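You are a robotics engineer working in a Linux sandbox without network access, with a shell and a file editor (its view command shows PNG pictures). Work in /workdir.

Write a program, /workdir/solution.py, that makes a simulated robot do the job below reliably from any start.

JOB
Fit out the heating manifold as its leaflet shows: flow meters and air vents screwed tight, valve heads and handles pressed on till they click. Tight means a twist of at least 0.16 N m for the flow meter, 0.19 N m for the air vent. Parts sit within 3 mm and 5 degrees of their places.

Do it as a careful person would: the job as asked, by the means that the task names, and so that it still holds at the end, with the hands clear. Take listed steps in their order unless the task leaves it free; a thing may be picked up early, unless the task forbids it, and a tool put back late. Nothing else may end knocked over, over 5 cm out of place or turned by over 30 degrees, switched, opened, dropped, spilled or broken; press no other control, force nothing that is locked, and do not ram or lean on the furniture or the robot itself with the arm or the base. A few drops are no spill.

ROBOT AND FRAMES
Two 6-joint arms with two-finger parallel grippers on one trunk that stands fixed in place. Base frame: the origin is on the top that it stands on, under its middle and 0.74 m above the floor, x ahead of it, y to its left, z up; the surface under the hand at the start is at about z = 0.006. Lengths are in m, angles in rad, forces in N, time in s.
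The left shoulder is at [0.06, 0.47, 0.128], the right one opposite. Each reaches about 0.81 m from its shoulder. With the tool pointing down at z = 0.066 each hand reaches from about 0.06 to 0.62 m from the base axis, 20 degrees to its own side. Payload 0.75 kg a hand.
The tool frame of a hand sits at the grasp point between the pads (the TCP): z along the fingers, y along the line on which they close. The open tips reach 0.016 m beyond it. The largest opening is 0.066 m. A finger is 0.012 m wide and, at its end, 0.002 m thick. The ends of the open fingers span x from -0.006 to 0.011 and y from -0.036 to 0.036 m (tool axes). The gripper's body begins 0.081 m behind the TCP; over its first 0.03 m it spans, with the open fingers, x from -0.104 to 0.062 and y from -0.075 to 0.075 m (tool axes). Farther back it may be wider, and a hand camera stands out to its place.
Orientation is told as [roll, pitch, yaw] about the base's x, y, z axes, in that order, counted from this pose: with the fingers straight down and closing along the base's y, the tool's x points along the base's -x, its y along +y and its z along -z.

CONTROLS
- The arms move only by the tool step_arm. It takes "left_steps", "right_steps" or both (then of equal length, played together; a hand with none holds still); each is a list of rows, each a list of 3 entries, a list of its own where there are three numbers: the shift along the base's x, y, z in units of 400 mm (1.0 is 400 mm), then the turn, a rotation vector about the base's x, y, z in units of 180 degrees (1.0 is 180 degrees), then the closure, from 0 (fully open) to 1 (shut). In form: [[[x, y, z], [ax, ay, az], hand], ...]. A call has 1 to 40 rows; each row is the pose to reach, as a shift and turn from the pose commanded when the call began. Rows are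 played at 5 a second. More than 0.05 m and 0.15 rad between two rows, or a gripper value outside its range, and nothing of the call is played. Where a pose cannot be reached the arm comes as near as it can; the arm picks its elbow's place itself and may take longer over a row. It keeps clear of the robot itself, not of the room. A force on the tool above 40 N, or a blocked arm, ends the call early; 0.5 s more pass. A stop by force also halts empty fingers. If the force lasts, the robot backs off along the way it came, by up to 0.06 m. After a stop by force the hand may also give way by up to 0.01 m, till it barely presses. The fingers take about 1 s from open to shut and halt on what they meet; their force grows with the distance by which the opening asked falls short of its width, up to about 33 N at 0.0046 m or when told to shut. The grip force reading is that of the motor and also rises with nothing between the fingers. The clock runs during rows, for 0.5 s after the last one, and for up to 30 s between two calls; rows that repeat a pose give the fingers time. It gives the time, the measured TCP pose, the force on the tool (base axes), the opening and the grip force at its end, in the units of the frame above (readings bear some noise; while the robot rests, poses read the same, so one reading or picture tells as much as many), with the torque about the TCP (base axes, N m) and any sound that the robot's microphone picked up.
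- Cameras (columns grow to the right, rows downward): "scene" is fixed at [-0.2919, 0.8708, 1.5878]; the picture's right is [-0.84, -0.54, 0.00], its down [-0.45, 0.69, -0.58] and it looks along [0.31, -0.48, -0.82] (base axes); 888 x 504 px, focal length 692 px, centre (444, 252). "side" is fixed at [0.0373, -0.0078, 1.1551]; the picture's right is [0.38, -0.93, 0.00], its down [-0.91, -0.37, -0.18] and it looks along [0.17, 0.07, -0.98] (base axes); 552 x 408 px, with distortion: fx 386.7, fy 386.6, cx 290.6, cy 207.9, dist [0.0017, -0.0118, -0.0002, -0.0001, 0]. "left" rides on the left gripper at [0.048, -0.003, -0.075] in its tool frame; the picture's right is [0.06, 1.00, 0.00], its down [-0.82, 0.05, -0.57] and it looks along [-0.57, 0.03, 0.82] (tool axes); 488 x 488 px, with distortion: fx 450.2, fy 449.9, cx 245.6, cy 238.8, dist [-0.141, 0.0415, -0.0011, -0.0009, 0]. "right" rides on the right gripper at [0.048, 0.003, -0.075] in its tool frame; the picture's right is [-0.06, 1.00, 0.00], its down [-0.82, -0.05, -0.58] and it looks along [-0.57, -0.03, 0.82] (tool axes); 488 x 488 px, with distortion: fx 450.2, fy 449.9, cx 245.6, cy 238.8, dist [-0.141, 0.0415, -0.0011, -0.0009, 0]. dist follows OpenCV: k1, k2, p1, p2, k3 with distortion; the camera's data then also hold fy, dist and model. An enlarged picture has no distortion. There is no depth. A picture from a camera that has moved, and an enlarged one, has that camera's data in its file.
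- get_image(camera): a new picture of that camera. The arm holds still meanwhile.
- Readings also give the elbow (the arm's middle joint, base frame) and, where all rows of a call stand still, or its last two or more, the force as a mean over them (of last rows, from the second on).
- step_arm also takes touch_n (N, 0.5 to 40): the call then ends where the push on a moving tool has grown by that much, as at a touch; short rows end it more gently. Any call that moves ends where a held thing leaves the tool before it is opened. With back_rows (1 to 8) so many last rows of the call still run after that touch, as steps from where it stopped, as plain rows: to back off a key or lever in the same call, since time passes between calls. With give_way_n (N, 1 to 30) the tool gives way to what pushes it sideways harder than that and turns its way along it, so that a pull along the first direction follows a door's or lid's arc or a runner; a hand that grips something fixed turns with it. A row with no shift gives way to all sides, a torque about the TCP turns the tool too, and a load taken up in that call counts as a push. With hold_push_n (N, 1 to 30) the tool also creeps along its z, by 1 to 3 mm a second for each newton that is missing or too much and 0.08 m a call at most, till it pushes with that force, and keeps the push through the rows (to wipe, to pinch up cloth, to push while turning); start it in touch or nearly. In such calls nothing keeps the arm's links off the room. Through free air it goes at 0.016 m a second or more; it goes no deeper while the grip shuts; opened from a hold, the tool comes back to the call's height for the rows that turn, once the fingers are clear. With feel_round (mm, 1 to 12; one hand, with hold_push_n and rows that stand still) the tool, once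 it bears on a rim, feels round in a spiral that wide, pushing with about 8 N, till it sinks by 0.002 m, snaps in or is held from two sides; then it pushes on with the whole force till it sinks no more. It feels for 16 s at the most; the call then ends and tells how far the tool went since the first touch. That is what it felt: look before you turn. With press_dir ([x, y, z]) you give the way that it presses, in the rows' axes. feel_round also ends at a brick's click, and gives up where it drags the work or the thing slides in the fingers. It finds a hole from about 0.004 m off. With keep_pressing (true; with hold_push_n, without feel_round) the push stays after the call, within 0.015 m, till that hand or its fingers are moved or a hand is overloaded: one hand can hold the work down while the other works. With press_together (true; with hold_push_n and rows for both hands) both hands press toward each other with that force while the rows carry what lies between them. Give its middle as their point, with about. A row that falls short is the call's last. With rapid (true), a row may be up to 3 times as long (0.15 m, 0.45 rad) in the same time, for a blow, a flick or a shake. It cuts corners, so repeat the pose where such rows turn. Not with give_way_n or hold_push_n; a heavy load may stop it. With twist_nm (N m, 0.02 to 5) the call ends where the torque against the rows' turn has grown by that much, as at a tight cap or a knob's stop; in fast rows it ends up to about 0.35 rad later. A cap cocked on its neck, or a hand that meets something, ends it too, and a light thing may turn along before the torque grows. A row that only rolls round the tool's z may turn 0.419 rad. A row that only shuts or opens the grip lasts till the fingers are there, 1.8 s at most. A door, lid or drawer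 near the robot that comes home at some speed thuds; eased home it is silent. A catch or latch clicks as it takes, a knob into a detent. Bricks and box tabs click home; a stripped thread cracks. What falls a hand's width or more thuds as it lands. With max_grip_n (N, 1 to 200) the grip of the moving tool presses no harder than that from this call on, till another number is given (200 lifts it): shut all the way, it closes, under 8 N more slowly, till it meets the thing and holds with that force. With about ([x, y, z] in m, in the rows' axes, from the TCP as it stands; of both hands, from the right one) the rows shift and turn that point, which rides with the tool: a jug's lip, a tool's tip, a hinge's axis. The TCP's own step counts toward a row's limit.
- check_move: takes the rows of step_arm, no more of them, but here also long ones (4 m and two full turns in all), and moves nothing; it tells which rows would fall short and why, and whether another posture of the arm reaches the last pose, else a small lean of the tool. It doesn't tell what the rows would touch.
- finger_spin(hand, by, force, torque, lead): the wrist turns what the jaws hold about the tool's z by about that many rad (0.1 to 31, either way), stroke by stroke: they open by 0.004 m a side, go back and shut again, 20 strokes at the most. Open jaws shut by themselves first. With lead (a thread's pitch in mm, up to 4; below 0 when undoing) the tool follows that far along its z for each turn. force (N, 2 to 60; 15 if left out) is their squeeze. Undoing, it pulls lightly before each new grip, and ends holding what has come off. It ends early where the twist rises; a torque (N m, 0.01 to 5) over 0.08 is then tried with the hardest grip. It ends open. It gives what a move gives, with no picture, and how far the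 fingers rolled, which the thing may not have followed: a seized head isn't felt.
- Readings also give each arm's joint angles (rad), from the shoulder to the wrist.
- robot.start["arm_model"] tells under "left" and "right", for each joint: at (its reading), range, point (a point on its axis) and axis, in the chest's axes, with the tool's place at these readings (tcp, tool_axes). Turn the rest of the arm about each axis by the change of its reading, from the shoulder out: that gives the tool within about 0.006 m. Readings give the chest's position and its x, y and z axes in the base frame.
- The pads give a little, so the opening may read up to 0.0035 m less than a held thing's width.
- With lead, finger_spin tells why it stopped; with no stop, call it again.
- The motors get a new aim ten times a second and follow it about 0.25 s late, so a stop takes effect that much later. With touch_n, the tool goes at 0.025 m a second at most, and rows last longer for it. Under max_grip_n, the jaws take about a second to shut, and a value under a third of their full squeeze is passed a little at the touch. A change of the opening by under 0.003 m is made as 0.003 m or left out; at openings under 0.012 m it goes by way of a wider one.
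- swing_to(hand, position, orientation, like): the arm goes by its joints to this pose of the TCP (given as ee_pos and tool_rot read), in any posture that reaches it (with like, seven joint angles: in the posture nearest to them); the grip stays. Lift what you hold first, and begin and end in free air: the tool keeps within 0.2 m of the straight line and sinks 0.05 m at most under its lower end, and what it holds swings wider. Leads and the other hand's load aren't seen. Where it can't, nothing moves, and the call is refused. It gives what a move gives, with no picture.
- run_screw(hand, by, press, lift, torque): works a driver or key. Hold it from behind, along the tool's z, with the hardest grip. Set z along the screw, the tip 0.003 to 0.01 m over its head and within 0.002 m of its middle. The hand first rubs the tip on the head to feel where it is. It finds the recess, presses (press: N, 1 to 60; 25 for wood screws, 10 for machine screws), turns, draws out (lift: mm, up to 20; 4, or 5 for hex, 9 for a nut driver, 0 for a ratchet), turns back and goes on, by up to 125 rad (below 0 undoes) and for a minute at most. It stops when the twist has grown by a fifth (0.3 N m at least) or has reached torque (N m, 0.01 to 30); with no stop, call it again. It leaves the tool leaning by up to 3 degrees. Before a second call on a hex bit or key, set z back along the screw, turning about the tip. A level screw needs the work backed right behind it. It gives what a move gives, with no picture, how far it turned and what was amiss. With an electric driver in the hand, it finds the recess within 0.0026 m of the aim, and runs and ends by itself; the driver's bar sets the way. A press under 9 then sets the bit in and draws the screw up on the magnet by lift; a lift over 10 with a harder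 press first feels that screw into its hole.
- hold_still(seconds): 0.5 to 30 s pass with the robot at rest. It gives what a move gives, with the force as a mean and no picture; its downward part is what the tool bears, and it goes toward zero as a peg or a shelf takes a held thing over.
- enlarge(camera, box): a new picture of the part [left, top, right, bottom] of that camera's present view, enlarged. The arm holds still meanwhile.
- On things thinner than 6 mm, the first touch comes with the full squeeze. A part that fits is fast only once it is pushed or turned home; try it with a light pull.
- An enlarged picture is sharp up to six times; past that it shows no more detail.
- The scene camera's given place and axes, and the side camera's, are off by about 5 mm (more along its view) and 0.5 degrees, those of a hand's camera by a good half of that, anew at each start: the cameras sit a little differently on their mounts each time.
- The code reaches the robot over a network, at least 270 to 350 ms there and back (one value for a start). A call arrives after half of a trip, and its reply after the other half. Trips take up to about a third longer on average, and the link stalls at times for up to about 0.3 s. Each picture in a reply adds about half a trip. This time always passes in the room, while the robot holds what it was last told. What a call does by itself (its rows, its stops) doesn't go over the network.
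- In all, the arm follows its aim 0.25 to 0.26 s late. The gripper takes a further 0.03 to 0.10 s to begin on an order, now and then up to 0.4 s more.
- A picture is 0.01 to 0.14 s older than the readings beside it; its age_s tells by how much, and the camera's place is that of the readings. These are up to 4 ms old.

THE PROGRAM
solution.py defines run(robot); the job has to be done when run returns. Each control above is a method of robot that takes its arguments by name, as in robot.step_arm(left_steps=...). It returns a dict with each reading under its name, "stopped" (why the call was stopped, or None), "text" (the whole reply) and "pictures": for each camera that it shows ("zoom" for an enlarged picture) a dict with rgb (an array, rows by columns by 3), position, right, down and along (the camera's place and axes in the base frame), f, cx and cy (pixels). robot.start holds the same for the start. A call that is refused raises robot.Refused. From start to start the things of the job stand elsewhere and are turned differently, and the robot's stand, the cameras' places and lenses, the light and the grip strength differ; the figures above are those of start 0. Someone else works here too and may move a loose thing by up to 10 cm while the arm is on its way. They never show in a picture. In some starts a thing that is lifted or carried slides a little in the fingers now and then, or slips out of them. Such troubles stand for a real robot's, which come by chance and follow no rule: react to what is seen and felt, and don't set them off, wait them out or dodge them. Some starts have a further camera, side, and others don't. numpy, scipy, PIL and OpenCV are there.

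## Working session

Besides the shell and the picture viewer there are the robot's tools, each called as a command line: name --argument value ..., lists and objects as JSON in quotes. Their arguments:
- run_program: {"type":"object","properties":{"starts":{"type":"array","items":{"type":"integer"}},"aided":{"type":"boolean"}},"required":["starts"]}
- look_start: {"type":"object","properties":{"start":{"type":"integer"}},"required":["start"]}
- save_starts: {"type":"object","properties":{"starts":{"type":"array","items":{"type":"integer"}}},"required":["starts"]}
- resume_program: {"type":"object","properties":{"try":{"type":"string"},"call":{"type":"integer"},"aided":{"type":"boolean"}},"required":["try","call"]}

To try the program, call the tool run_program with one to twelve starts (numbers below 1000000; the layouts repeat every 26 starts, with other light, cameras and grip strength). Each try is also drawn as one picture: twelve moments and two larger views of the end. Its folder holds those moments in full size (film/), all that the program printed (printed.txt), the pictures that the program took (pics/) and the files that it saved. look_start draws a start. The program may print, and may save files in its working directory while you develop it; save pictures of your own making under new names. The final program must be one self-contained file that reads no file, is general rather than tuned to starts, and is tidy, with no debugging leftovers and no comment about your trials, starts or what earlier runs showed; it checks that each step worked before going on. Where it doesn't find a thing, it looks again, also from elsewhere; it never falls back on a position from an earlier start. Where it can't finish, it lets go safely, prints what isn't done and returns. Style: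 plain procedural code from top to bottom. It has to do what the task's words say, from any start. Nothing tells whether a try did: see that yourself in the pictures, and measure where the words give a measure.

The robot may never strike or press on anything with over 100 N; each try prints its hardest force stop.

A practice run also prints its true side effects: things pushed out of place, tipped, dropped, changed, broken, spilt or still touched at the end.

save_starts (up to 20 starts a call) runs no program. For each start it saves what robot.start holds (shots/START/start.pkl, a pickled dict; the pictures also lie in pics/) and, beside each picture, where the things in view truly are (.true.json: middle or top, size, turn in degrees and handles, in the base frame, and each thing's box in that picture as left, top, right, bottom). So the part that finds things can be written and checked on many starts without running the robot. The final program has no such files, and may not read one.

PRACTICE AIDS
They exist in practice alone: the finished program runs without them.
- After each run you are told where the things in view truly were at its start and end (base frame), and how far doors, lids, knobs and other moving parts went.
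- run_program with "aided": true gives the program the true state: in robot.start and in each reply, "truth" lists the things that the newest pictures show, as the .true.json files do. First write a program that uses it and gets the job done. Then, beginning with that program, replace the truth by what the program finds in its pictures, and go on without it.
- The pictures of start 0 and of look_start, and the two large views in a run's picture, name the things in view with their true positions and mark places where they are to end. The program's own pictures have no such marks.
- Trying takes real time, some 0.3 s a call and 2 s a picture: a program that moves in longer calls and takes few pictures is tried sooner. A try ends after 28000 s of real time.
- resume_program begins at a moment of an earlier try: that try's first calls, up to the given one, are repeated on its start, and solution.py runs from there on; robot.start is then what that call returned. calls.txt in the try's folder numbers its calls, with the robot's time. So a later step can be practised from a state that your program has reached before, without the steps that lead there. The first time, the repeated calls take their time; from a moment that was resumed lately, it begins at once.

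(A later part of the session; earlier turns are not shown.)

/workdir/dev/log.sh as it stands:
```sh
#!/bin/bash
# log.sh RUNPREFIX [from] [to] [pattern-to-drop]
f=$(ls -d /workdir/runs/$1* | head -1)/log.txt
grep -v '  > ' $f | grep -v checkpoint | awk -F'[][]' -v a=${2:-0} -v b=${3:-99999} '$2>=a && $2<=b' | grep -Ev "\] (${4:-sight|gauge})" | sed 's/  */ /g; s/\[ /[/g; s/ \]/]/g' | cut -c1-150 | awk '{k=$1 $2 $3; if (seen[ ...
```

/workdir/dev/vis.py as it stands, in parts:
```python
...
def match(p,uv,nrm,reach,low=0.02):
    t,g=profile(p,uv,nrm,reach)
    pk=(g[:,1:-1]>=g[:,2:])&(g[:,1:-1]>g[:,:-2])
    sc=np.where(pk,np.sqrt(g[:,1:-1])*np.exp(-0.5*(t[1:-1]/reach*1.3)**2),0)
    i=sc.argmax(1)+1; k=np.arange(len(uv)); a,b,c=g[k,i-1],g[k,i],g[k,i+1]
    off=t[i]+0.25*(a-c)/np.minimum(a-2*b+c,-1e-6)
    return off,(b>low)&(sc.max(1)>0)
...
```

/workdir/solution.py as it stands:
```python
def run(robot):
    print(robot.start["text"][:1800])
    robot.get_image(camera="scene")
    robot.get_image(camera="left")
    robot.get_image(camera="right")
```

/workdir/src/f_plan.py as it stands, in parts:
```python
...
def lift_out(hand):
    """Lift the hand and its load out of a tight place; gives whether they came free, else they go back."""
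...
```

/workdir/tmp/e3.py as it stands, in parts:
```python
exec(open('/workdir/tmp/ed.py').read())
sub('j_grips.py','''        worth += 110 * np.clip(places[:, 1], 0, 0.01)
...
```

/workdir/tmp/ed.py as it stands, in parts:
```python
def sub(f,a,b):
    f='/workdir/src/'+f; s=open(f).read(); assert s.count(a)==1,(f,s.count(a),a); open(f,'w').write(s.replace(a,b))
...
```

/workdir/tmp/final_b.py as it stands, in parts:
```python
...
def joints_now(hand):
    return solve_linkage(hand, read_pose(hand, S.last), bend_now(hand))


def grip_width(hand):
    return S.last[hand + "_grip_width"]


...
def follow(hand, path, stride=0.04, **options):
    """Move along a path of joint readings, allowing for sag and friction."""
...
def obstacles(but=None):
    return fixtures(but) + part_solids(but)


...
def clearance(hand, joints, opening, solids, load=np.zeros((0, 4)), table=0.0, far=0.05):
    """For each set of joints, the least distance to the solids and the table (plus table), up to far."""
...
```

resume_program --try "059_start5016" --call 313

```text
start 5016: the program ran to its end; ended at 648 s after 3 calls; force stops 0; side effects: mf meter1 is still touched; picture: runs/063_start5016/film.png
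truly, at the start (base frame, m): flow meter middle [0.469, -0.189, 0.013], turned 173.0 degrees; flow meter middle [0.209, -0.016, 0.013], turned 36.0 degrees; flow meter middle [0.208, -0.297, 0.013], turned -114.0 degrees; flow meter middle [0.351, -0.355, 0.013], turned 153.0 degrees; air vent middle [0.192, -0.216, 0.017], turned -74.0 degrees; air vent middle [0.462, 0.011, 0.016], turned 62.0 degrees; valve head middle [0.084, 0.274, 0.02], turned -115.0 degrees; valve head middle [0.353, 0.239, 0.02], turned 163.0 degrees; valve head middle [0.498, 0.289, 0.02], turned 95.0 degrees; valve head middle [0.254, 0.263, 0.02], turned 157.0 degrees; valve handle middle [0.094, 0.162, 0.008], turned 121.0 degrees; valve handle middle [0.439, 0.366, 0.008], turned -17.0 degrees; manifold leaflet middle [0.62, -0.005, 0.133], turned -91.0 degrees
truly, at the end (base frame, m): flow meter middle [0.39, -0.08, 0.123], turned 169.0 degrees; flow meter middle [0.39, -0.03, 0.129], turned -117.0 degrees; flow meter middle [0.208, -0.297, 0.013], turned -114.0 degrees; flow meter middle [0.351, -0.355, 0.013], turned 153.0 degrees; air vent middle [0.192, -0.216, 0.017], turned -74.0 degrees; air vent middle [0.467, -0.265, 0.016], turned -123.0 degrees; valve head middle [0.084, 0.274, 0.02], turned -115.0 degrees; valve head middle [0.353, 0.239, 0.02], turned 163.0 degrees; valve head middle [0.498, 0.289, 0.02], turned 95.0 degrees; valve head middle [0.254, 0.263, 0.02], turned 157.0 degrees; valve handle middle [0.094, 0.162, 0.008], turned 121.0 degrees; valve handle middle [0.439, 0.366, 0.008], turned -17.0 degrees; manifold leaflet middle [0.62, -0.005, 0.133], turned -91.0 degrees; corner glue block middle [0.44, 0.885, 0.153], turned -81.0 degrees
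t: 646.1
left_ee_pos: [0.3057, 0.5445, 0.3563]
left_tool_rot: [0.087, -0.274, -0.019]
left_wrist_force: [1.7, 0.2, 1.5]
left_ft_torque: [0.01, -0.05, -0.06]
left_grip_width: 0.0366
left_finger_force: 0.0
left_joint angles: [-0.295, -0.438, 0.0, 1.587, 0.0, 1.707, -0.302]
left_elbow: [-0.01, 0.449, 0.4251]
right_ee_pos: [0.3807, -0.027, 0.1812]
right_tool_rot: [-0.024, 0.011, 2.321]
right_wrist_force: [-13.8, -19.4, -0.6]
right_ft_torque: [-0.08, -0.02, 0.0]
right_grip_width: 0.0
right_finger_force: 24.7
right_joint angles: [0.949, 0.785, 0.0, 0.506, -0.016, 1.829, -1.377]
right_elbow: [0.2078, -0.2629, 0.2979]
right joints allow a turn about the tool's z of: [4.363, -1.571]
chest position: [-0.0, 0.0, 0.1281]
chest axes: [[1.0, 0.0, 0.0001], [0.0, 1.0, 0.0], [-0.0001, 0.0, 1.0]]
```

resume_program --try "059_start5016" --call 314

```text
start 5016: the program ran to its end; ended at 649 s after 3 calls; force stops 1, the hardest at 53 N; side effects: mf meter1 is still touched; picture: runs/064_start5016/film.png
truly, at the start (base frame, m): flow meter middle [0.469, -0.189, 0.013], turned 173.0 degrees; flow meter middle [0.209, -0.016, 0.013], turned 36.0 degrees; flow meter middle [0.208, -0.297, 0.013], turned -114.0 degrees; flow meter middle [0.351, -0.355, 0.013], turned 153.0 degrees; air vent middle [0.192, -0.216, 0.017], turned -74.0 degrees; air vent middle [0.462, 0.011, 0.016], turned 62.0 degrees; valve head middle [0.084, 0.274, 0.02], turned -115.0 degrees; valve head middle [0.353, 0.239, 0.02], turned 163.0 degrees; valve head middle [0.498, 0.289, 0.02], turned 95.0 degrees; valve head middle [0.254, 0.263, 0.02], turned 157.0 degrees; valve handle middle [0.094, 0.162, 0.008], turned 121.0 degrees; valve handle middle [0.439, 0.366, 0.008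], turned -17.0 degrees; manifold leaflet middle [0.62, -0.005, 0.133], turned -91.0 degrees
truly, at the end (base frame, m): flow meter middle [0.39, -0.08, 0.123], turned 169.0 degrees; flow meter middle [0.39, -0.03, 0.128], turned -175.0 degrees; flow meter middle [0.208, -0.297, 0.013], turned -114.0 degrees; flow meter middle [0.351, -0.355, 0.013], turned 153.0 degrees; air vent middle [0.192, -0.216, 0.017], turned -74.0 degrees; air vent middle [0.467, -0.265, 0.016], turned -123.0 degrees; valve head middle [0.084, 0.274, 0.02], turned -115.0 degrees; valve head middle [0.353, 0.239, 0.02], turned 163.0 degrees; valve head middle [0.498, 0.289, 0.02], turned 95.0 degrees; valve head middle [0.254, 0.263, 0.02], turned 157.0 degrees; valve handle middle [0.094, 0.162, 0.008], turned 121.0 degrees; valve handle middle [0.439, 0.366, 0.008], turned -17.0 degrees; manifold leaflet middle [0.62, -0.005, 0.133], turned -91.0 degrees; corner glue block middle [0.44, 0.885, 0.153], turned -81.0 degrees
t: 647.6
left_ee_pos: [0.3055, 0.5446, 0.3563]
left_tool_rot: [0.087, -0.272, -0.017]
left_wrist_force: [-0.6, -0.3, -0.5]
left_mean force: [1.9, 0.05, 1.5]
left_ft_torque: [0.03, -0.05, 0.02]
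left_grip_width: 0.0366
left_finger_force: 0.1
left_joint angles: [-0.295, -0.438, 0.0, 1.587, 0.0, 1.707, -0.302]
left_elbow: [-0.01, 0.449, 0.4251]
right_ee_pos: [0.3651, -0.0303, 0.1825]
right_tool_rot: [0.042, 0.016, 2.339]
right_wrist_force: [1.3, 1.5, 2.2]
right_mean force: [-16.07, -20.43, 5.46]
right_ft_torque: [-0.08, 0.06, -0.08]
right_grip_width: 0.0297
right_finger_force: 0.0
right_joint angles: [0.967, 0.801, 0.0, 0.471, -0.007, 1.913, -1.374]
right_elbow: [0.2059, -0.2579, 0.294]
right joints allow a turn about the tool's z of: [4.363, -1.571]
chest position: [-0.0, 0.0, 0.1281]
chest axes: [[1.0, 0.0001, 0.0], [-0.0001, 1.0, 0.0], [0.0, 0.0, 1.0]]
stops so far: 1, the hardest at 53 N
stopped in row 1 (right hand): the force on the tool passed its limit at 53 N (the readings are from after the stop); the commanded pose is now the measured one
```

resume_program --try "059_start5016" --call 320

```text
start 5016: the program ran to its end; ended at 657 s after 3 calls; force stops 1, the hardest at 53 N; side effects: mf meter1 is still touched; picture: runs/065_start5016/film.png
truly, at the start (base frame, m): flow meter middle [0.469, -0.189, 0.013], turned 173.0 degrees; flow meter middle [0.209, -0.016, 0.013], turned 36.0 degrees; flow meter middle [0.208, -0.297, 0.013], turned -114.0 degrees; flow meter middle [0.351, -0.355, 0.013], turned 153.0 degrees; air vent middle [0.192, -0.216, 0.017], turned -74.0 degrees; air vent middle [0.462, 0.011, 0.016], turned 62.0 degrees; valve head middle [0.084, 0.274, 0.02], turned -115.0 degrees; valve head middle [0.353, 0.239, 0.02], turned 163.0 degrees; valve head middle [0.498, 0.289, 0.02], turned 95.0 degrees; valve head middle [0.254, 0.263, 0.02], turned 157.0 degrees; valve handle middle [0.094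, 0.162, 0.008], turned 121.0 degrees; valve handle middle [0.439, 0.366, 0.008], turned -17.0 degrees; manifold leaflet middle [0.62, -0.005, 0.133], turned -91.0 degrees
truly, at the end (base frame, m): flow meter middle [0.39, -0.08, 0.123], turned 169.0 degrees; flow meter middle [0.39, -0.03, 0.129], turned -125.0 degrees; flow meter middle [0.208, -0.297, 0.013], turned -114.0 degrees; flow meter middle [0.351, -0.355, 0.013], turned 153.0 degrees; air vent middle [0.192, -0.216, 0.017], turned -74.0 degrees; air vent middle [0.467, -0.265, 0.016], turned -123.0 degrees; valve head middle [0.084, 0.274, 0.02], turned -115.0 degrees; valve head middle [0.353, 0.239, 0.02], turned 163.0 degrees; valve head middle [0.498, 0.289, 0.02], turned 95.0 degrees; valve head middle [0.254, 0.263, 0.02], turned 157.0 degrees; valve handle middle [0.094, 0.162, 0.008], turned 121.0 degrees; valve handle middle [0.439, 0.366, 0.008], turned -17.0 degrees; manifold leaflet middle [0.62, -0.005, 0.133], turned -91.0 degrees; corner glue block middle [0.44, 0.885, 0.153], turned -81.0 degrees
t: 655.8
left_ee_pos: [0.3055, 0.5446, 0.3563]
left_tool_rot: [0.087, -0.272, -0.017]
left_wrist_force: [-0.5, -0.3, -0.3]
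left_ft_torque: [0.03, -0.04, 0.03]
left_grip_width: 0.0366
left_finger_force: 0.0
left_joint angles: [-0.295, -0.438, 0.0, 1.587, 0.0, 1.709, -0.302]
left_elbow: [-0.01, 0.449, 0.4251]
right_ee_pos: [0.3865, -0.0443, 0.1832]
right_tool_rot: [0.032, -0.003, -2.759]
right_wrist_force: [-6.4, -15.7, 9.5]
right_ft_torque: [-0.61, 0.57, 0.37]
right_grip_width: 0.0304
right_finger_force: 0.1
right_joint angles: [0.927, 0.766, 0.0, 0.534, -0.026, 1.859, -2.606]
right_elbow: [0.2108, -0.2689, 0.3029]
right joints allow a turn about the tool's z of: [5.585, -0.349]
chest position: [-0.0, 0.0, 0.1281]
chest axes: [[1.0, 0.0, 0.0001], [0.0, 1.0, 0.0001], [-0.0001, -0.0001, 1.0]]
stops so far: 1, the hardest at 53 N
```

```bash
cd /workdir && cp tmp/final_b.py solution.py && sed -n 684,760p solution.py && sed -n 1936,2084p solution.py; ls exp; cat exp/full.py; grep -n "arrive(" src/*.py
```

```text
def leaflet_solids():
    """The leaflet, from the middle of its lower front edge."""
    side = [(0, 0), (0.193, 0), LEAFLET_SLOPE[[0, 2]]]
    return [prism(side, 0.21, spin(np.pi / 2 * X), "white")]


def solids_of(parts):
    return [solid for part in parts for solid in placed(SHAPES[part.kind], part.pose)]


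def part_solids(but=None):
    return solids_of(part for part in S.parts if part is not but)


def robot_solids():
    solids = [rod((0, 0, 0), top * Z, radius) for top, radius in ((0.045, 0.05), (0.1, 0.045), (0.8, 0.035))]
    for hand in HANDS:
        foot = shoulder(hand) * [1, 1, 0]
        solids += [rod(foot, foot + 0.02 * Z, 0.112), rod(foot, foot + 0.16 * Z, 0.07)]
    return placed(solids, invert(S.manifold))


def fixtures(but=None):
    fitted = solids_of(seat for seat in S.seats if seat.state != "empty" and seat is not but)
    return MANIFOLD + fitted + NEIGHBOURS + placed(leaflet_solids(), S.leaflet) + robot_solids()


def obstacles(but=None):
    return fixtures(but) + part_solids(but)


def arm_balls(hand, joints, opening, load):
    """Centres (for each set of joints) and radii of balls that cover fingers, load, gripper and forearm."""
    arm = S.arms[hand]
    tool, elbow = linkage(hand, joints + arm.offsets)
    tool, elbow = arm.base @ tool, carry(arm.base, elbow)
    local = np.vstack([np.insert(finger_points(opening).reshape(-1, 3), 3, 0, 1), load, PALM])
    centres = local[:, :3] @ np.swapaxes(tool[:, :3, :3], 1, 2) + tool[:, None, :3, 3]
    wrist, along = centres[:, -1:], np.linspace(0.14, 1, 7)[:, None]
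    return np.concatenate([centres, wrist + along * (elbow[:, None] - wrist)], 1), np.append(local[:, 3], [0.042] * 7)


def clearance(hand, joints, opening, solids, load=np.zeros((0, 4)), table=0.0, far=0.05):
    """For each set of joints, the least distance to the solids and the table (plus table), up to far."""
    if not len(joints):
        return np.zeros(0)
    centres, radii = arm_balls(hand, joints, opening, load)
    gaps = np.minimum(centres[..., 2] - radii + table, far).min(1)
    groups = np.array_split(np.argsort(centres[0] @ (centres[0, -8] - centres[0, 0])), 8)
    spans = [(corners.min(0) - far, corners.max(0) + far) for corners in map(corners_of, solids)]
    for group in groups:
        points, size = centres[:, group], radii[group]
        lows, highs = (points - size[:, None]).min(1), (points + size[:, None]).max(1)
        overlaps = ((highs[:, None] > np.array(spans)[:, 0]) & (lows[:, None] < np.array(spans)[:, 1])).all(-1)
        for k in np.nonzero(overlaps.any(0))[0]:
            near = overlaps[:, k] & (gaps > -0.02)
            gaps[near] = np.minimum(gaps[near], (distance_to(solids[k], points[near]) - size).min(1))
    return gaps


def part_balls(kind, pose):
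    rims = [corners_of(s).reshape(-1, 2, 3)[::1 + (s.corners is None)] for s in SHAPES[kind]]
    points = [np.linspace(rim[:, 0], rim[:, 1], 2 + int(s.half / 0.005)).reshape(-1, 3)
              for s, rim in zip(SHAPES[kind], rims)]
    return np.insert(carry(pose, np.vstack(points)), 3, 0, 1)


def pivoted(grip, angle):
    """The grip after the part has turned about the line between the pads."""
    return spin(angle * Y, np.array([PAD_X, 0, min(grip[2, 3], FINGER[0, 0] - 0.004)])) @ grip


def load_balls(hand, angle=0.0):
    part = S.arms[hand].held
    return np.zeros((0, 4)) if part is None else part_balls(part.kind, pivoted(part.grip, angle))



def bear_down(hand, seat, lean):
    """Press with the touching fingertips, harder and harder, till it clicks; meanwhile undo the part's lean."""
    wanted, aside, forces = tips_at(hand, joints_now(hand)) - lean, np.zeros(3), (7, *range(11, 36, 3))
    for force, aim in zip(forces, pushing_aims(hand, forces)):
        for _ in range(4):
            stopped = play(hand, [shift(S.manifold[:3, :3] @ aside) @ aim] * 2)["stopped"]
            tips = tips_at(hand, joints_now(hand))
            if "snap" in S.heard:
                mark_fast(seat, "clicked home")
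            elif tips[2] < seat.pose[2, 3] + TOP[seat.kind] - 0.007:
                mark_empty(seat)
            if stopped or seat.state != "loose":
                return
            miss = (wanted - tips) * [1, 1, 0]
            aside = np.clip(aside + np.clip(0.7 * miss, -0.002, 0.002), -0.006, 0.006)
            if length(miss) < 0.001 or force < 10:
                break


def press_home(seat):
    """Set the fingertips on the top of the part and press it straight down."""
    top = TOP[seat.kind] * Z
    ways = way_from_above(seat, carry(seat.pose, top), 0.01, CIRCLE[::18] if is_handle(seat.kind) else CIRCLE)
    way = max(ways, key=lambda way: way.merit, default=None)
    pose = way and come_from_above(seat, way, 0.03)
    if pose is None:
        return
    lean = (carry(pose, top) - carry(seat.pose, top)) * [1, 1, 0]
    hand, goal = way.hand, shift(lean) @ way.tool @ shift(-PAD_X * X)
    set_opening(hand, 0.008)
    glide(hand, shift(0.016 * Z) @ goal, 0.008)
    settle(hand, shift(0.016 * Z) @ goal, 0.001, 4, FINGER[0, 0] * Z)
    feel_to(hand, shift(-0.003 * Z) @ goal, 0.003, 3, 0.009)
    touching = S.arms[hand].aim
    bear_down(hand, seat, lean * (0 if is_handle(seat.kind) else 0.6))
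    play(hand, list(straight(S.arms[hand].aim, touching, 0.02)[1:]))
    go_back_up(way)
# ---------------------------------------------------------------- the job

def move_part(parts, direct):
    """Take one of these parts and set it on a seat, or lay it by for a better grip; gives whether there was a way."""
    choice = choose_pick(parts, direct) if parts else None
    if choice:
        part, hand, way = choice
        if pick_up(hand, part, way):
            if look_in_hand(hand) and direct and abs(grip_width(hand) + 0.002 - SITES[part.kind][0][0]) < 0.003:
                set_on_seat(hand)
            rid_hand(hand)
    return bool(choice)


def hemmed_in(part):
    """Whether the parts that get fitted before this one would leave no good way to take it."""
    rank = list(HOMES).index
    fitted = [seat for seat in S.seats if rank(seat.kind) <= rank(part.kind)]
    waiting = [other for other in S.parts if other is not part and rank(other.kind) >= rank(part.kind)]
    solids = fixtures() + solids_of(fitted + waiting)
    merit = max((way.merit for hand, site in product(HANDS, SITES[part.kind])
                 for way in ways_to_pick(hand, part, site, solids).values()), default=0)
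    return merit < 1.2


def clear_ahead():
    """Move the parts that lie in tight places to the free bench, while there is room to reach them."""
    for _ in range(16):
        tight = [part for part in S.parts if length(part.pose[:2, 3] * [1, 0.6]) < 0.16 and hemmed_in(part)]
        if not any(move_part([part], False) for part in sorted(tight, key=lambda part: part.failures)):
            return
        find_parts()


def next_step(kind):
    """Make a loose part of this kind fast, else bring one nearer to a seat; gives whether there was a way."""
    for seat in S.seats:
        if seat.state == "loose":
            (screw_tight if kind in THREADS else press_home)(seat)
            return True
    find_parts()
    return move_part([part for part in S.parts if part.kind == kind], True)


def fit_all(kind):
    """Put parts of this kind on all of their seats and make each fast; gives whether that worked."""
    seats, fresh_looks = [seat for seat in S.seats if seat.kind == kind], 0
    for _ in range(16 + 6 * len(seats)):
        if all(seat.state == "fast" for seat in seats) or fresh_looks > 2:
            break
        try:
            for hand in HANDS:
                rid_hand(hand)
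            if not next_step(kind):
                S.parts, S.views, fresh_looks = [], [], fresh_looks + 1
        except S.robot.Refused as refusal:
            print("The robot refused a move:", refusal)
            for hand in HANDS:
                relax(hand)
    return all(seat.state == "fast" for seat in seats)


def look_over_seats():
    """See that the parts made fast are still on their seats; a seat that is plainly bare is marked so."""
    def shares(seat):
        fits = [fit_outline([view], SHAPES[seat.kind], seat.pose, [0.002] * 3 + [0.03] * 3, (5, 3, 2, 2), 0.0015,
                            fixtures(seat)) for view in S.views]
        return [fit.share for fit in fits if fit.count > 120]

    S.views = []
    for seat in [seat for seat in S.seats if seat.state == "fast"]:
        stations = stations_round(seat.pose[:3, 3] + 0.03 * Z) if max(shares(seat), default=0) < 0.5 else []
        while stations and max(shares(seat), default=0) < 0.5:
            look_from(*stations.pop(0))
        if max(shares(seat), default=1) < 0.4:
            mark_empty(seat)


def fit_out():
    """Do the steps in the leaflet's order, each only once those before it are done."""
    if not get_bearings():
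        print("The manifold could not be made out.")
        return
    notice(S.views)
    find_parts()
    clear_ahead()
    for _ in range(2 * len(HOMES)):
        due = [seat.kind for seat in S.seats if seat.state != "fast"]
        if not (due and fit_all(due[0])):
            return
        look_over_seats()


def withdraw():
    """Leave both hands empty and clear of the work."""
    for hand in HANDS:
        if S.manifold is not None:
            rid_hand(hand)
            park(hand)


def run(robot):
    wake(robot)
    for stage in (fit_out, withdraw):
        try:
            stage()
        except robot.Refused as refusal:
            print("The robot refused a move:", refusal)
    for seat in S.seats:
        if seat.state != "fast":
            print(f"Not done: one {seat.kind} is {'not fitted' if seat.state == 'empty' else 'still loose'}.")
body.py
cal.py
common.py
cont.py
e1.py
e2.py
e3.py
e4.py
e5.py
full.py
old.py
pinch.py
probe.py
probe2.py
snag.py
survey.py
src/f_plan.py:178:def arrive(hand, joints, opening):
src/g_calib.py:113:            if arrive(hand, batch.pop(nearest), OPEN):
src/i_survey.py:36:    if not arrive(hand, joints, OPEN):
src/k_hold.py:70:    if not (arrive(hand, way.joints[0], way.opening) and check_place(look(hand), part)):
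src/l_fasten.py:132:    if not arrive(way.hand, way.joints[0], opening):
```

```bash
cd /workdir && sed -n 1578,1635p solution.py; sed -n 1331,1338p solution.py; sed -n 363,375p solution.py; ls runs/060_start5016/states | wc -l; dev/log.sh 060 90 260 | head -40
```

```text
def find_in_hand(view, kind, grip, opening):
    """The fit of a held part that may have slid between the pads or pivoted on them; its pose is in the tool frame."""
    def merit(fit):
        moved = invert(view.tool @ grip) @ fit.pose
        return fit.share * fit.count ** 0.3 / (1 + 14 * length(moved[:3, 3]) + 0.15 * length(turn_of(moved)))

    view, axes = Record(**{**vars(view), "free": view.whole}), view.tool[:3, :3]
    fingers = [box((-0.012, 0.014), sorted(side * (opening / 2 + np.array([0.002, 0.03]))), (-0.05, 0.016))
               for side in (-1, 1)]
    blockers = placed(fingers, view.tool) + fixtures()
    swung = view.tool @ shift(grip[:3, 3]) @ frame(about(1, np.linspace(-0.6, 0.6, 21))) @ frame(grip[:3, :3])
    starts = likely_poses(view, SHAPES[kind], swung, np.array(list(product(STEPS, [0], STEPS))) @ axes.T, blockers, 7)
    doubt = (0.003, 0.0007, 0.003, 0.015, 0.1, 0.015)
    fit = max((fit_outline([view], SHAPES[kind], start, doubt, CLOSE_REACHES, 0.0012, blockers, axes)
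               for start in [view.tool @ grip] + starts), key=merit)
    fit.pose = invert(view.tool) @ fit.pose
    return fit


def still_held(hand):
    """Whether the fingers hold something; if they have lost their part, it is looked for."""
    if grip_width(hand) > 0.004:
        return True
    if S.arms[hand].held:
        print(f"The {S.arms[hand].held.kind} slipped out of the fingers; looking for it.")
        S.arms[hand].held, S.last_seen = None, tool_now(hand)[:3, 3]
    return False


def look_in_hand(hand):
    """See how the part sits in the fingers; gives whether it was made out or is merely hidden."""
    part, view = S.arms[hand].held, look(hand)
    if not still_held(hand):
        return False
    fit = find_in_hand(view, part.kind, part.grip, grip_width(hand))
    slid = length((fit.pose - part.grip)[:3, 3])
    in_sight = fit.count > 60 + 6000 * slid
    made_out = in_sight and fit.share > min(0.3 + 15 * slid, 0.45)
    if made_out:
        part.grip = fit.pose
    return made_out or not in_sight


def check_place(view, part):
    """Fit the part anew in a close view; gives whether it and its neighbours lie as they were thought to."""
    weigh_tints(view)
    old, count = part.pose, len(S.parts)
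    fit = refit_part(part.kind, old, [view])
    S.views, S.last_seen, part.pose = [view], old[:3, 3], fit.pose
    there = fit.share > (0.35 if fit.odds > 0.3 or fit.area < 2 else 0.6)
    still = length((fit.pose - old)[:3, 3]) < 0.008 and length(turn_of(fit.pose @ invert(old))) < 0.15
    part.sure = still or fit.sure
    if not there:
        strike_off(part)
    notice([view])
    return there and still and len(S.parts) == count


def opening_for(width, spare=0.016):
    return min(width + spare, OPEN)


def perch_of(seat):
    return shift(PERCH[seat.kind] * Z) @ seat.pose


def finger_points(opening, count=11):
    z = np.linspace(FINGER[0, 0], FINGER[-1, 0], count)
    x0, x1, inner, outer = (np.interp(-z, -FINGER[:, 0], FINGER[:, k]) for k in range(1, 5))
    return np.array([np.column_stack([x0 + t * (x1 - x0), side * (opening / 2 + face), z])
                     for side in (-1, 1) for t in (0, 0.5, 1) for face in (inner, outer)]).reshape(2, -1, 3)


# ---------------------------------------------------------------- pictures

CLOSE_REACHES = (7, 5, 3, 2, 2)  # pixels, from round to round of a fit
STEPS = np.arange(-0.015, 0.0151, 0.001)


1454
[93] laid [1. -1.1 -0.4]
[95] later valve head [8. 244. 21.] 1.97
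[95] later flow meter [-136. -11. 13.] 1.88
[95] choose flow meter [-136. -11. 13.] [0.58 -0.81 -0.01] right 0.0266 [1.309 0. 0.001 0.012] pick 1.67 seat 1.72 total 3.4 33
[98] close 0.64 354 1.65 13.0 [0.7 0.7 -0.2] [-0.4 -0.3 -0.1]
[103] at grasp [-0.2 -0.7 -0.2]
[108] in hand 0.59 534 d [-0. 0.2 0.9] [0.1 2.6 -0.4] at [-136.2 -11.6 68.4] [33.8 -46.3]
[111] in hand 0.65 536 d [-0.2 0.1 0.4] [0. -1. -0.] at [41.8 -72.5 175.1] [-0.4 -0.7]
[111] to seat [0.045 -0.075] 1.56 [0.53 0.36 2.02 -1.35 -1.11 0.7]
[115] in hand 0.68 536 d [0.1 -0. -0.2] [-0. 0.2 0.] at [43.9 -74.5 159.3] [-0.5 0.3]
[120] above [0.1 0.1 7.6]
[123] touch [0.7 1. -0.1]
[125] in hand 0.83 47 d [-0.5 0. -0.3] [0. 1.2 -0.] at [45.6 -74.3 129.4] [0. 0.9]
[125] rests [0.7 0.9 -0.1] [0. -0.3]
[131] on seat 0.8 316 [0.3 -0.5 5.6] [-0.1 0.3 -0.]
[131] screw right 2.0 [0.89 0.54 1.09 -0.01 1.46 -2.67]
[141] twist 0.8 0.082 0.0 False [44.5 -74.6 136.] 0.0248
[142] twist 3.4 0.095 0.013 False [46.1 -75. 135.3] 0.0248
[143] twist 5.2 0.078 -0.004 False [45.3 -76. 134.9] 0.0248
[152] twist 7.8 0.061 -0.021 False [45.2 -75.1 136.2] 0.0248
[153] twist 10.4 0.005 -0.077 False [45.2 -75.2 135.4] 0.0248
[166] twist 13.0 0.036 -0.046 False [45.2 -75.5 137.] 0.0249
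[167] twist 15.6 0.088 0.006 False [45.2 -75.2 136.3] 0.0249
[179] twist 16.0 0.129 0.047 True [43.7 -75.2 136.] 0.0244
[180] twist 16.4 0.043 -0.039 True [43.8 -74.7 135.9] 0.0244
[181] twist 16.8 0.066 -0.016 True [44.3 -74.3 135.8] 0.0244
[182] twist 17.2 0.092 0.009 True [44.8 -74. 135.7] 0.0244
[183] twist 17.6 0.087 0.005 True [45.3 -73.7 135.8] 0.0244
[184] twist 18.0 0.099 0.017 True [45.7 -74. 135.7] 0.0244
[185] twist 18.4 0.087 0.005 True [46.1 -74.4 135.6] 0.0244
[186] twist 18.8 0.117 0.035 True [46.4 -74.8 135.4] 0.0244
[187] twist 19.1 0.346 0.264 True [46.3 -75.3 135.2] 0.0246
[189] SEAT flow meter fast
[189] choose flow meter [123. -185. 13.] [-0.99 0.13 -0.01] right 0.0266 [1.309 0. 0.001 0.01] pick 1.71 seat -9 total 2.41 12
[193] close 0.65 355 1.5 12.6 [1.1 -0.1 -0.7] [0. 0.3 -0.9]
[198] at grasp [-0.1 -0.3 -0.3]
[203] in hand 0.62 537 d [-0.1 0.1 0.1] [-0.2 -0.4 0.7] at [124. -187.2 67.7] [-56.6 9.]
[205] lay by [-200. -120. 13.] [1. -0. 0.] 5.9
[207] in hand 0.59 535 d [-0.1 0. 0.1] [0. 0.1 -0.1] at [-196.8 -119.1 59.4] [57.3 0.2]
[213] laid [-0.9 1.9 -0.1]
```

```bash
cd /workdir && cat exp/full.py; echo ---; cat exp/cont.py; echo ---; cat tmp/p13.py | head -30; echo ---; grep -n "on seat" runs/060_start5016/log.txt | cut -c1-100; sed -n 160,195p src/f_plan.py; sed -n 125,215p src/l_fasten.py
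```

```text
---
def wake(robot):
    load_state(robot,'/workdir/runs/040_start73/states/0591.pkl')
    for seat,pose in zip(S.seats,sum(HOMES.values(),[])): seat.pose=pose
def get_bearings(): return True
def clear_ahead(): pass
---
import glob,re,sys,numpy as np
def vec(s): return np.array([float(x) for x in s.split()])
rows=[]
for f in sorted(glob.glob('/workdir/runs/058*/log.txt')):
    L=open(f).read().splitlines(); how=None
    for i,l in enumerate(L):
        m=re.match(r'\[(\d+)\] (pinch|choose) (\w+ \w+) \[(.*?)\]',l)
        if m: how=(m[2],m[3],vec(m[4]),i,l)
        if re.match(r'\[\d+\] lost',l) and how:
            seg=L[how[3]:i]
            if any('] lost' in s for s in seg): continue
            looks=sum('] in hand' in s for s in seg)
            steps=[s for s in seg if '> step_arm' in s]
            st=[s for s in steps if 'held thing left' in s] or steps[-1:]
            p=vec(re.search(r'p=\[(.*?)\]',st[0])[1]); row=re.search(r'in row (\d+)',st[0]); n=re.search(r"_steps': (\d+)",st[0])[1]
            fo=None
            for s in L[i:i+400]:
                m=re.match(r'\[(\d+)\] found '+how[1]+r' \[(.*?)\]',s)
                if m: fo=vec(m[2]); break
                if re.match(r'\[\d+\] (pinch|choose)',s): break
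            w=[re.search(r'w=(\S+)',s)[1] for s in seg if 'ff=' in s and float(re.search(r'ff=(\S+)',s)[1])>20]
            print(f.split('/')[-2].replace('_start','/'),re.match(r'\[(\d+)',l)[1],how[0][:5],how[1].split()[1],'looks',looks,'row',row and row[1],'/',n,'at',p.round().astype(int),'moved',int(np.linalg.norm((p-how[2])[:2])),'went',None if fo is None else (fo-p)[:2].round().astype(int),'w',w[:1],w[-3:-1])
---
210:[131] on seat 0.8 316 [ 0.3 -0.5  5.6] [-0.1  0.3 -0. ]
374:[254] on seat 0.74 318 [0.2 0.3 4.8] [ 0.   0.1 -0. ]
646:[441] on seat 0.82 296 [0.1 0.3 5. ] [-0.  -0.1  0. ]
824:[575] on seat 0.76 312 [0.2 0.  6.2] [0.  0.1 0. ]
993:[700] on seat 0.62 477 [ 0.2 -0.1  3.3] [ 0.2  0.2 -0. ]
1134:[797] on seat 0.61 479 [ 0.1 -0.1  3.5] [0.2 0.5 0. ]
1281:[902] on seat 0.73 411 [-1.2 -1.   2.6] [ 2.5 -1.3 -0. ]
1317:[925] on seat 0.73 415 [-0.4  0.5 -1.2] [-0.7 -1.2  0. ]
1486:[1044] on seat 0.69 420 [-0.8 -0.7  3.8] [ 1.2 -0.8 -0. ]
1525:[1068] on seat 0.75 420 [-0.2 -0.4 -0.9] [-0.1 -0.9 -0. ]
1622:[1138] on seat 0.75 425 [ 0.1 -0.3  3.7] [ 0.4 -0.2  0. ]
1674:[1170] on seat 0.77 429 [ 0.  -0.5 -1.3] [ 0.5 -1.4 -0. ]
1775:[1243] on seat 0.73 426 [-0.2  1.7  1.3] [-4.2 -1.   0.1]
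1801:[1262] on seat 0.73 423 [-0.1  0.4 -0.7] [-1.8 -0.9  0.1]
1911:[1336] on seat 0.79 287 [ 0.1 -0.2  0.4] [3.1 0.2 1.3]
1937:[1354] on seat 0.83 269 [ 0.5 -0.5 -1.1] [ 1.8 -0.4  0.4]
2048:[1426] on seat 0.73 278 [ 0.1 -0.   0.3] [ 3.8 -0.2  1. ]
2075:[1444] on seat 0.81 281 [ 0.2 -0.4 -1.1] [ 1.5 -0.1  0.5]
        if path is None and clearance(hand, start[None], grip_width(hand), obstacles(), load_balls(hand))[0] < 0.03:
            lift_out(hand)
            path = route(hand, joints_now(hand), goal)
        if path is None:
            note('no route', hand, joints_now(hand), goal)
            return False
        S.arms[hand].trim = np.zeros(6)
        if follow(hand, path, 0.015 if S.arms[hand].held else 0.04)["stopped"]:
            return False
        if np.abs(joints_now(hand) - goal).max() < 0.15:
            return True
    return False


def park(hand):
    return np.abs(joints_now(hand) - PARK).max() < 0.1 or travel(hand, PARK)


def arrive(hand, joints, opening):
    """Park the other arm, go there and have the empty fingers at this opening; gives whether that worked."""
    if S.arms[hand].held:
        return False
    if opening < grip_width(hand) - 0.002:
        if clearance(hand, joints_now(hand)[None], opening, obstacles())[0] < 0.01:
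            note('lift before narrowing')
            lift_out(hand)
        set_opening(hand, opening)
    if not (park(HANDS[hand == "left"]) and travel(hand, joints)):
        return False
    if opening > grip_width(hand) + 0.002:
        set_opening(hand, opening)
    return True


    note('on seat', round(fit.share, 2), fit.count, np.round((fit.pose - seat.pose)[:3, 3] * 1000, 1), np.round(np.degrees(turn_of(fit.pose @ invert(seat.pose))), 1))
    note(*keep(view, placed(SHAPES[seat.kind], fit.pose), 'seat'))
    return fit.pose if fit.share > 0.5 and fit.count > 80 else None


def come_from_above(seat, way, opening):
    """Bring the hand over the seat; gives the part's pose, or None if the hand is not there or the part is amiss."""
    if not arrive(way.hand, way.joints[0], opening):
        return None
    pose = seen_on_seat(look(way.hand), seat)
    if pose is None or rests_on(seat, pose, 0.008):
        return perch_of(seat) if pose is None else pose
    note('amiss')
    S.parts.append(Record(kind=seat.kind, pose=pose, sure=True, failures=0))
    seat.state = "empty"
    return None


def go_back_up(way):
    now = joints_now(way.hand)
    follow(way.hand, between(now, np.append(way.joints[0, :5], now[5])), 0.01)


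def roll(hand, by):
    """Turn the tool about its own z, clockwise as seen from behind; gives the twist against that."""
    aim, count = S.arms[hand].aim, int(abs(by) / 0.4) + 1
    reply = play(hand, [aim @ spin(angle * Z) for angle in np.linspace(0, by, count + 1)[1:]])
    return -read_pose(hand, reply)[:3, 2] @ reply[hand + "_ft_torque"]


def room_to_roll(hand):
    return 2.6 - SIDE[hand] * joints_now(hand)[5]


def tips_at(hand, joints):
    return (tool_at(hand, joints) @ shift(FINGER[0, 0] * Z))[..., :3, 3]


def pushing_aims(hand, forces):
    """Aims with which the fingertips push down with these forces.

    Each joint is aimed past its place by as much as it will yield, so that the tips do not stray sideways.
    """
    joints, aimed = joints_now(hand), solve_linkage(hand, S.arms[hand].aim, bend_now(hand))
    yielding = (tips_at(hand, joints) - tips_at(hand, joints + 1e-5 * np.eye(6)))[:, 2] / 1e-5 / STIFFNESS
    return list(linkage(hand, aimed + np.outer(forces, yielding))[0])


def rolled_as_now(way):
    return way.tool @ spin(turn_of(invert(way.tool) @ tool_now(way.hand))[2] * Z)


def run_down(seat, way, opening):
    """Stroke by stroke, run the part down its thread with a light grip, then tighten it with a firm one."""
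    hand, (needed, _, width) = way.hand, THREADS[seat.kind]
    twist, friction, firm = 0.0, None, False
    for _ in range(7):
        # The open fingers go back higher up, where they pass over the neighbours.
        set_opening(hand, opening)
        go_back_up(way)
        roll(hand, room_to_roll(hand) - 5.2)
        goal = rolled_as_now(way)
        glide(hand, shift(0.016 * Z) @ goal, 0.008)
        settle(hand, shift(0.016 * Z) @ goal, 0.0015, 3)
        glide(hand, goal, 0.004)
        settle(hand, goal, 0.0012, 4)
        if length((tool_now(hand) - goal)[:3, 3]) > 0.006:
            note('not there')
            return
        set_opening(hand, 0, max_grip_n=200 if firm else 14)
        if grip_width(hand) < 0.005:
            mark_empty(seat)
        if abs(grip_width(hand) - width) > 0.006:
            return
        if seat.turned < 0.4 * THREAD_RUN:
            play(hand, pushing_aims(hand, [4]))
        while room_to_roll(hand) > 0.3:
            step = np.clip((1.8 * needed - twist) / 0.7, 0.05, 0.4) if firm else 0.8 if friction is None else 2.6
            step = min(step, room_to_roll(hand))
            reading = roll(hand, step)
            friction = min(reading, 0.1) if friction is None else friction
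            seat.turned, twist = seat.turned + step, reading - friction
            note('twist', round(seat.turned, 1), round(reading, 3), round(twist, 3), firm, np.round(tool_now(hand)[:3, 3] * 1000, 1), grip_width(hand))
            if twist > 1.6 * needed:
                if seat.turned > 0.6 * THREAD_RUN:
                    mark_fast(seat, f"is tight at {twist:.2f} N m")
                else:  # it binds before it is down
                    roll(hand, -0.4)
                    seat.turned -= 0.4
                return
            if not firm and (twist > 0.07 or seat.turned > 0.8 * THREAD_RUN):
```

```bash
cd /workdir && cat > tmp/p20.py <<'E'
import glob,pickle,sys,numpy as np,os
import __main__
src=''.join(open(f).read() for f in sorted(glob.glob('/workdir/src/[a-w]_*.py')))
exec(src)
def note(*a): pass
import types
class U(pickle.Unpickler):
    def find_class(self,m,n):
        if n in globals() and m not in ('numpy','types') and not m.startswith('numpy'): return globals()[n]
        return super().find_class(m,n)
import re
for run in sorted(glob.glob('/workdir/runs/058*'))+['/workdir/runs/060_start5016']:
    L=open(run+'/log.txt').read().splitlines()
    out=[]
    for i,l in enumerate(L):
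        m=re.match(r'\[(\d+)\] on seat',l)
        if not m: continue
        n=int(m[1]); hand=[re.search(r"'camera': '(\w+)'",s)[1] for s in L[i-3:i] if 'get_image' in s][-1]
        d,_=U(open(f'{run}/states/{n-1:04d}.pkl','rb')).load(); vars(S).update(d)
        seat=[s for s in S.seats if s.state=='loose']
        if not seat: continue
        j=joints_now(hand)
        print(run[-8:],n,hand,seat[0].kind,'w',grip_width(hand),[round(clearance(hand,j[None],w,obstacles())[0]*1000,1) for w in (0,0.008,0.02,0.03,0.0366,0.0416,0.049,0.066)]) if run.endswith('5016') or run.endswith('5010') else None
E
python3 tmp/p20.py
```

```text
tart5010 181 right flow meter w 0.0416 [np.float64(0.1), np.float64(0.5), np.float64(2.2), np.float64(6.0), np.float64(9.1), np.float64(11.5), np.float64(15.2), np.float64(23.6)]
tart5010 280 left flow meter w 0.0419 [np.float64(-0.6), np.float64(-1.0), np.float64(0.7), np.float64(5.6), np.float64(8.8), np.float64(11.3), np.float64(15.0), np.float64(23.4)]
tart5010 394 left flow meter w 0.0413 [np.float64(-2.3), np.float64(-2.3), np.float64(-2.3), np.float64(2.5), np.float64(5.8), np.float64(8.3), np.float64(12.0), np.float64(20.5)]
tart5010 522 left flow meter w 0.0413 [np.float64(3.7), np.float64(3.7), np.float64(3.8), np.float64(6.4), np.float64(8.8), np.float64(10.9), np.float64(14.3), np.float64(22.4)]
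tart5010 639 right air vent w 0.0485 [np.float64(18.0), np.float64(18.0), np.float64(18.5), np.float64(20.1), np.float64(21.7), np.float64(23.2), np.float64(25.7), np.float64(29.0)]
tart5010 775 right air vent w 0.0485 [np.float64(16.7), np.float64(16.7), np.float64(17.2), np.float64(19.0), np.float64(20.7), np.float64(22.3), np.float64(24.9), np.float64(29.1)]
tart5010 874 left valve head w 0.0304 [np.float64(47.9), np.float64(47.9), np.float64(48.1), np.float64(48.3), np.float64(48.7), np.float64(49.1), np.float64(50.0), np.float64(50.0)]
tart5010 937 left valve head w 0.0297 [np.float64(40.4), np.float64(40.4), np.float64(40.4), np.float64(40.7), np.float64(41.3), np.float64(41.8), np.float64(42.9), np.float64(41.4)]
tart5010 1044 left valve head w 0.0304 [np.float64(48.6), np.float64(48.6), np.float64(48.8), np.float64(49.0), np.float64(49.4), np.float64(49.9), np.float64(49.7), np.float64(48.2)]
tart5010 1144 right valve head w 0.0297 [np.float64(48.4), np.float64(48.4), np.float64(48.6), np.float64(48.8), np.float64(49.3), np.float64(49.7), np.float64(50.0), np.float64(50.0)]
tart5010 1270 left red handle w 0.03 [np.float64(42.4), np.float64(40.0), np.float64(36.5), np.float64(35.9), np.float64(36.3), np.float64(36.4), np.float64(34.8), np.float64(27.9)]
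tart5010 1386 left blue handle w 0.03 [np.float64(41.0), np.float64(38.6), np.float64(33.0), np.float64(28.5), np.float64(25.6), np.float64(23.5), np.float64(20.5), np.float64(14.9)]
tart5016 131 right flow meter w 0.0414 [np.float64(-0.0), np.float64(-0.1), np.float64(0.9), np.float64(4.5), np.float64(7.7), np.float64(10.1), np.float64(13.8), np.float64(22.2)]
tart5016 254 right flow meter w 0.0414 [np.float64(1.9), np.float64(1.9), np.float64(4.4), np.float64(8.6), np.float64(11.7), np.float64(14.1), np.float64(17.8), np.float64(18.8)]
tart5016 441 left flow meter w 0.042 [np.float64(2.3), np.float64(2.2), np.float64(2.8), np.float64(6.0), np.float64(8.9), np.float64(11.2), np.float64(14.8), np.float64(23.1)]
tart5016 575 left flow meter w 0.0414 [np.float64(-0.4), np.float64(-0.4), np.float64(0.2), np.float64(3.7), np.float64(7.0), np.float64(9.5), np.float64(13.2), np.float64(21.7)]
tart5016 700 right air vent w 0.049 [np.float64(13.8), np.float64(13.8), np.float64(14.3), np.float64(16.2), np.float64(18.1), np.float64(19.8), np.float64(22.6), np.float64(26.4)]
tart5016 797 right air vent w 0.0489 [np.float64(12.8), np.float64(12.8), np.float64(13.0), np.float64(14.4), np.float64(16.1), np.float64(17.6), np.float64(20.3), np.float64(24.5)]
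tart5016 902 left valve head w 0.0303 [np.float64(39.1), np.float64(39.1), np.float64(39.1), np.float64(39.3), np.float64(39.8), np.float64(40.4), np.float64(41.5), np.float64(43.8)]
tart5016 1044 left valve head w 0.0304 [np.float64(48.5), np.float64(48.5), np.float64(48.6), np.float64(49.1), np.float64(49.6), np.float64(50.0), np.float64(49.9), np.float64(48.2)]
tart5016 1138 right valve head w 0.03 [np.float64(40.0), np.float64(40.0), np.float64(40.0), np.float64(40.6), np.float64(41.3), np.float64(41.9), np.float64(43.2), np.float64(40.9)]
tart5016 1243 right valve head w 0.0298 [np.float64(47.2), np.float64(47.2), np.float64(47.3), np.float64(47.6), np.float64(48.0), np.float64(48.4), np.float64(49.3), np.float64(48.7)]
tart5016 1336 left red handle w 0.0301 [np.float64(37.0), np.float64(34.6), np.float64(31.1), np.float64(28.2), np.float64(28.2), np.float64(29.0), np.float64(28.2), np.float64(20.4)]
tart5016 1426 left blue handle w 0.0301 [np.float64(37.3), np.float64(33.8), np.float64(28.3), np.float64(23.5), np.float64(20.4), np.float64(18.1), np.float64(14.9), np.float64(8.8)]
```

```bash
cd /workdir && cp -r src tmp/src_final_b && python3 - <<'E'
exec(open('/workdir/tmp/ed.py').read())
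sub('f_plan.py' if False else '/workdir/src/f_plan.py','''        if follow(hand, path, 0.015 if S.arms[hand].held else 0.04)["stopped"]:
            return False
''','''        if follow(hand, path, 0.015 if S.arms[hand].held else 0.04)["stopped"]:
            if not S.arms[hand].held:
                note('lift after a stop')
                lift_out(hand)
            return False
''')
E
cat tmp/ed.py; diff tmp/src_final_b/f_plan.py src/f_plan.py
```

```text
def sub(f,a,b):
    f='/workdir/src/'+f; s=open(f).read(); assert s.count(a)==1,(f,s.count(a),a); open(f,'w').write(s.replace(a,b))
def cut(f,a,b,new):
    f='/workdir/src/'+f; s=open(f).read(); i=s.index(a); j=s.index(b,i) if b else len(s); open(f,'w').write(s[:i]+new+s[j:])Traceback (most recent call last):
  File "<stdin>", line 2, in <module>
  File "<string>", line 2, in sub
FileNotFoundError: [Errno 2] No such file or directory: '/workdir/src//workdir/src/f_plan.py'
```

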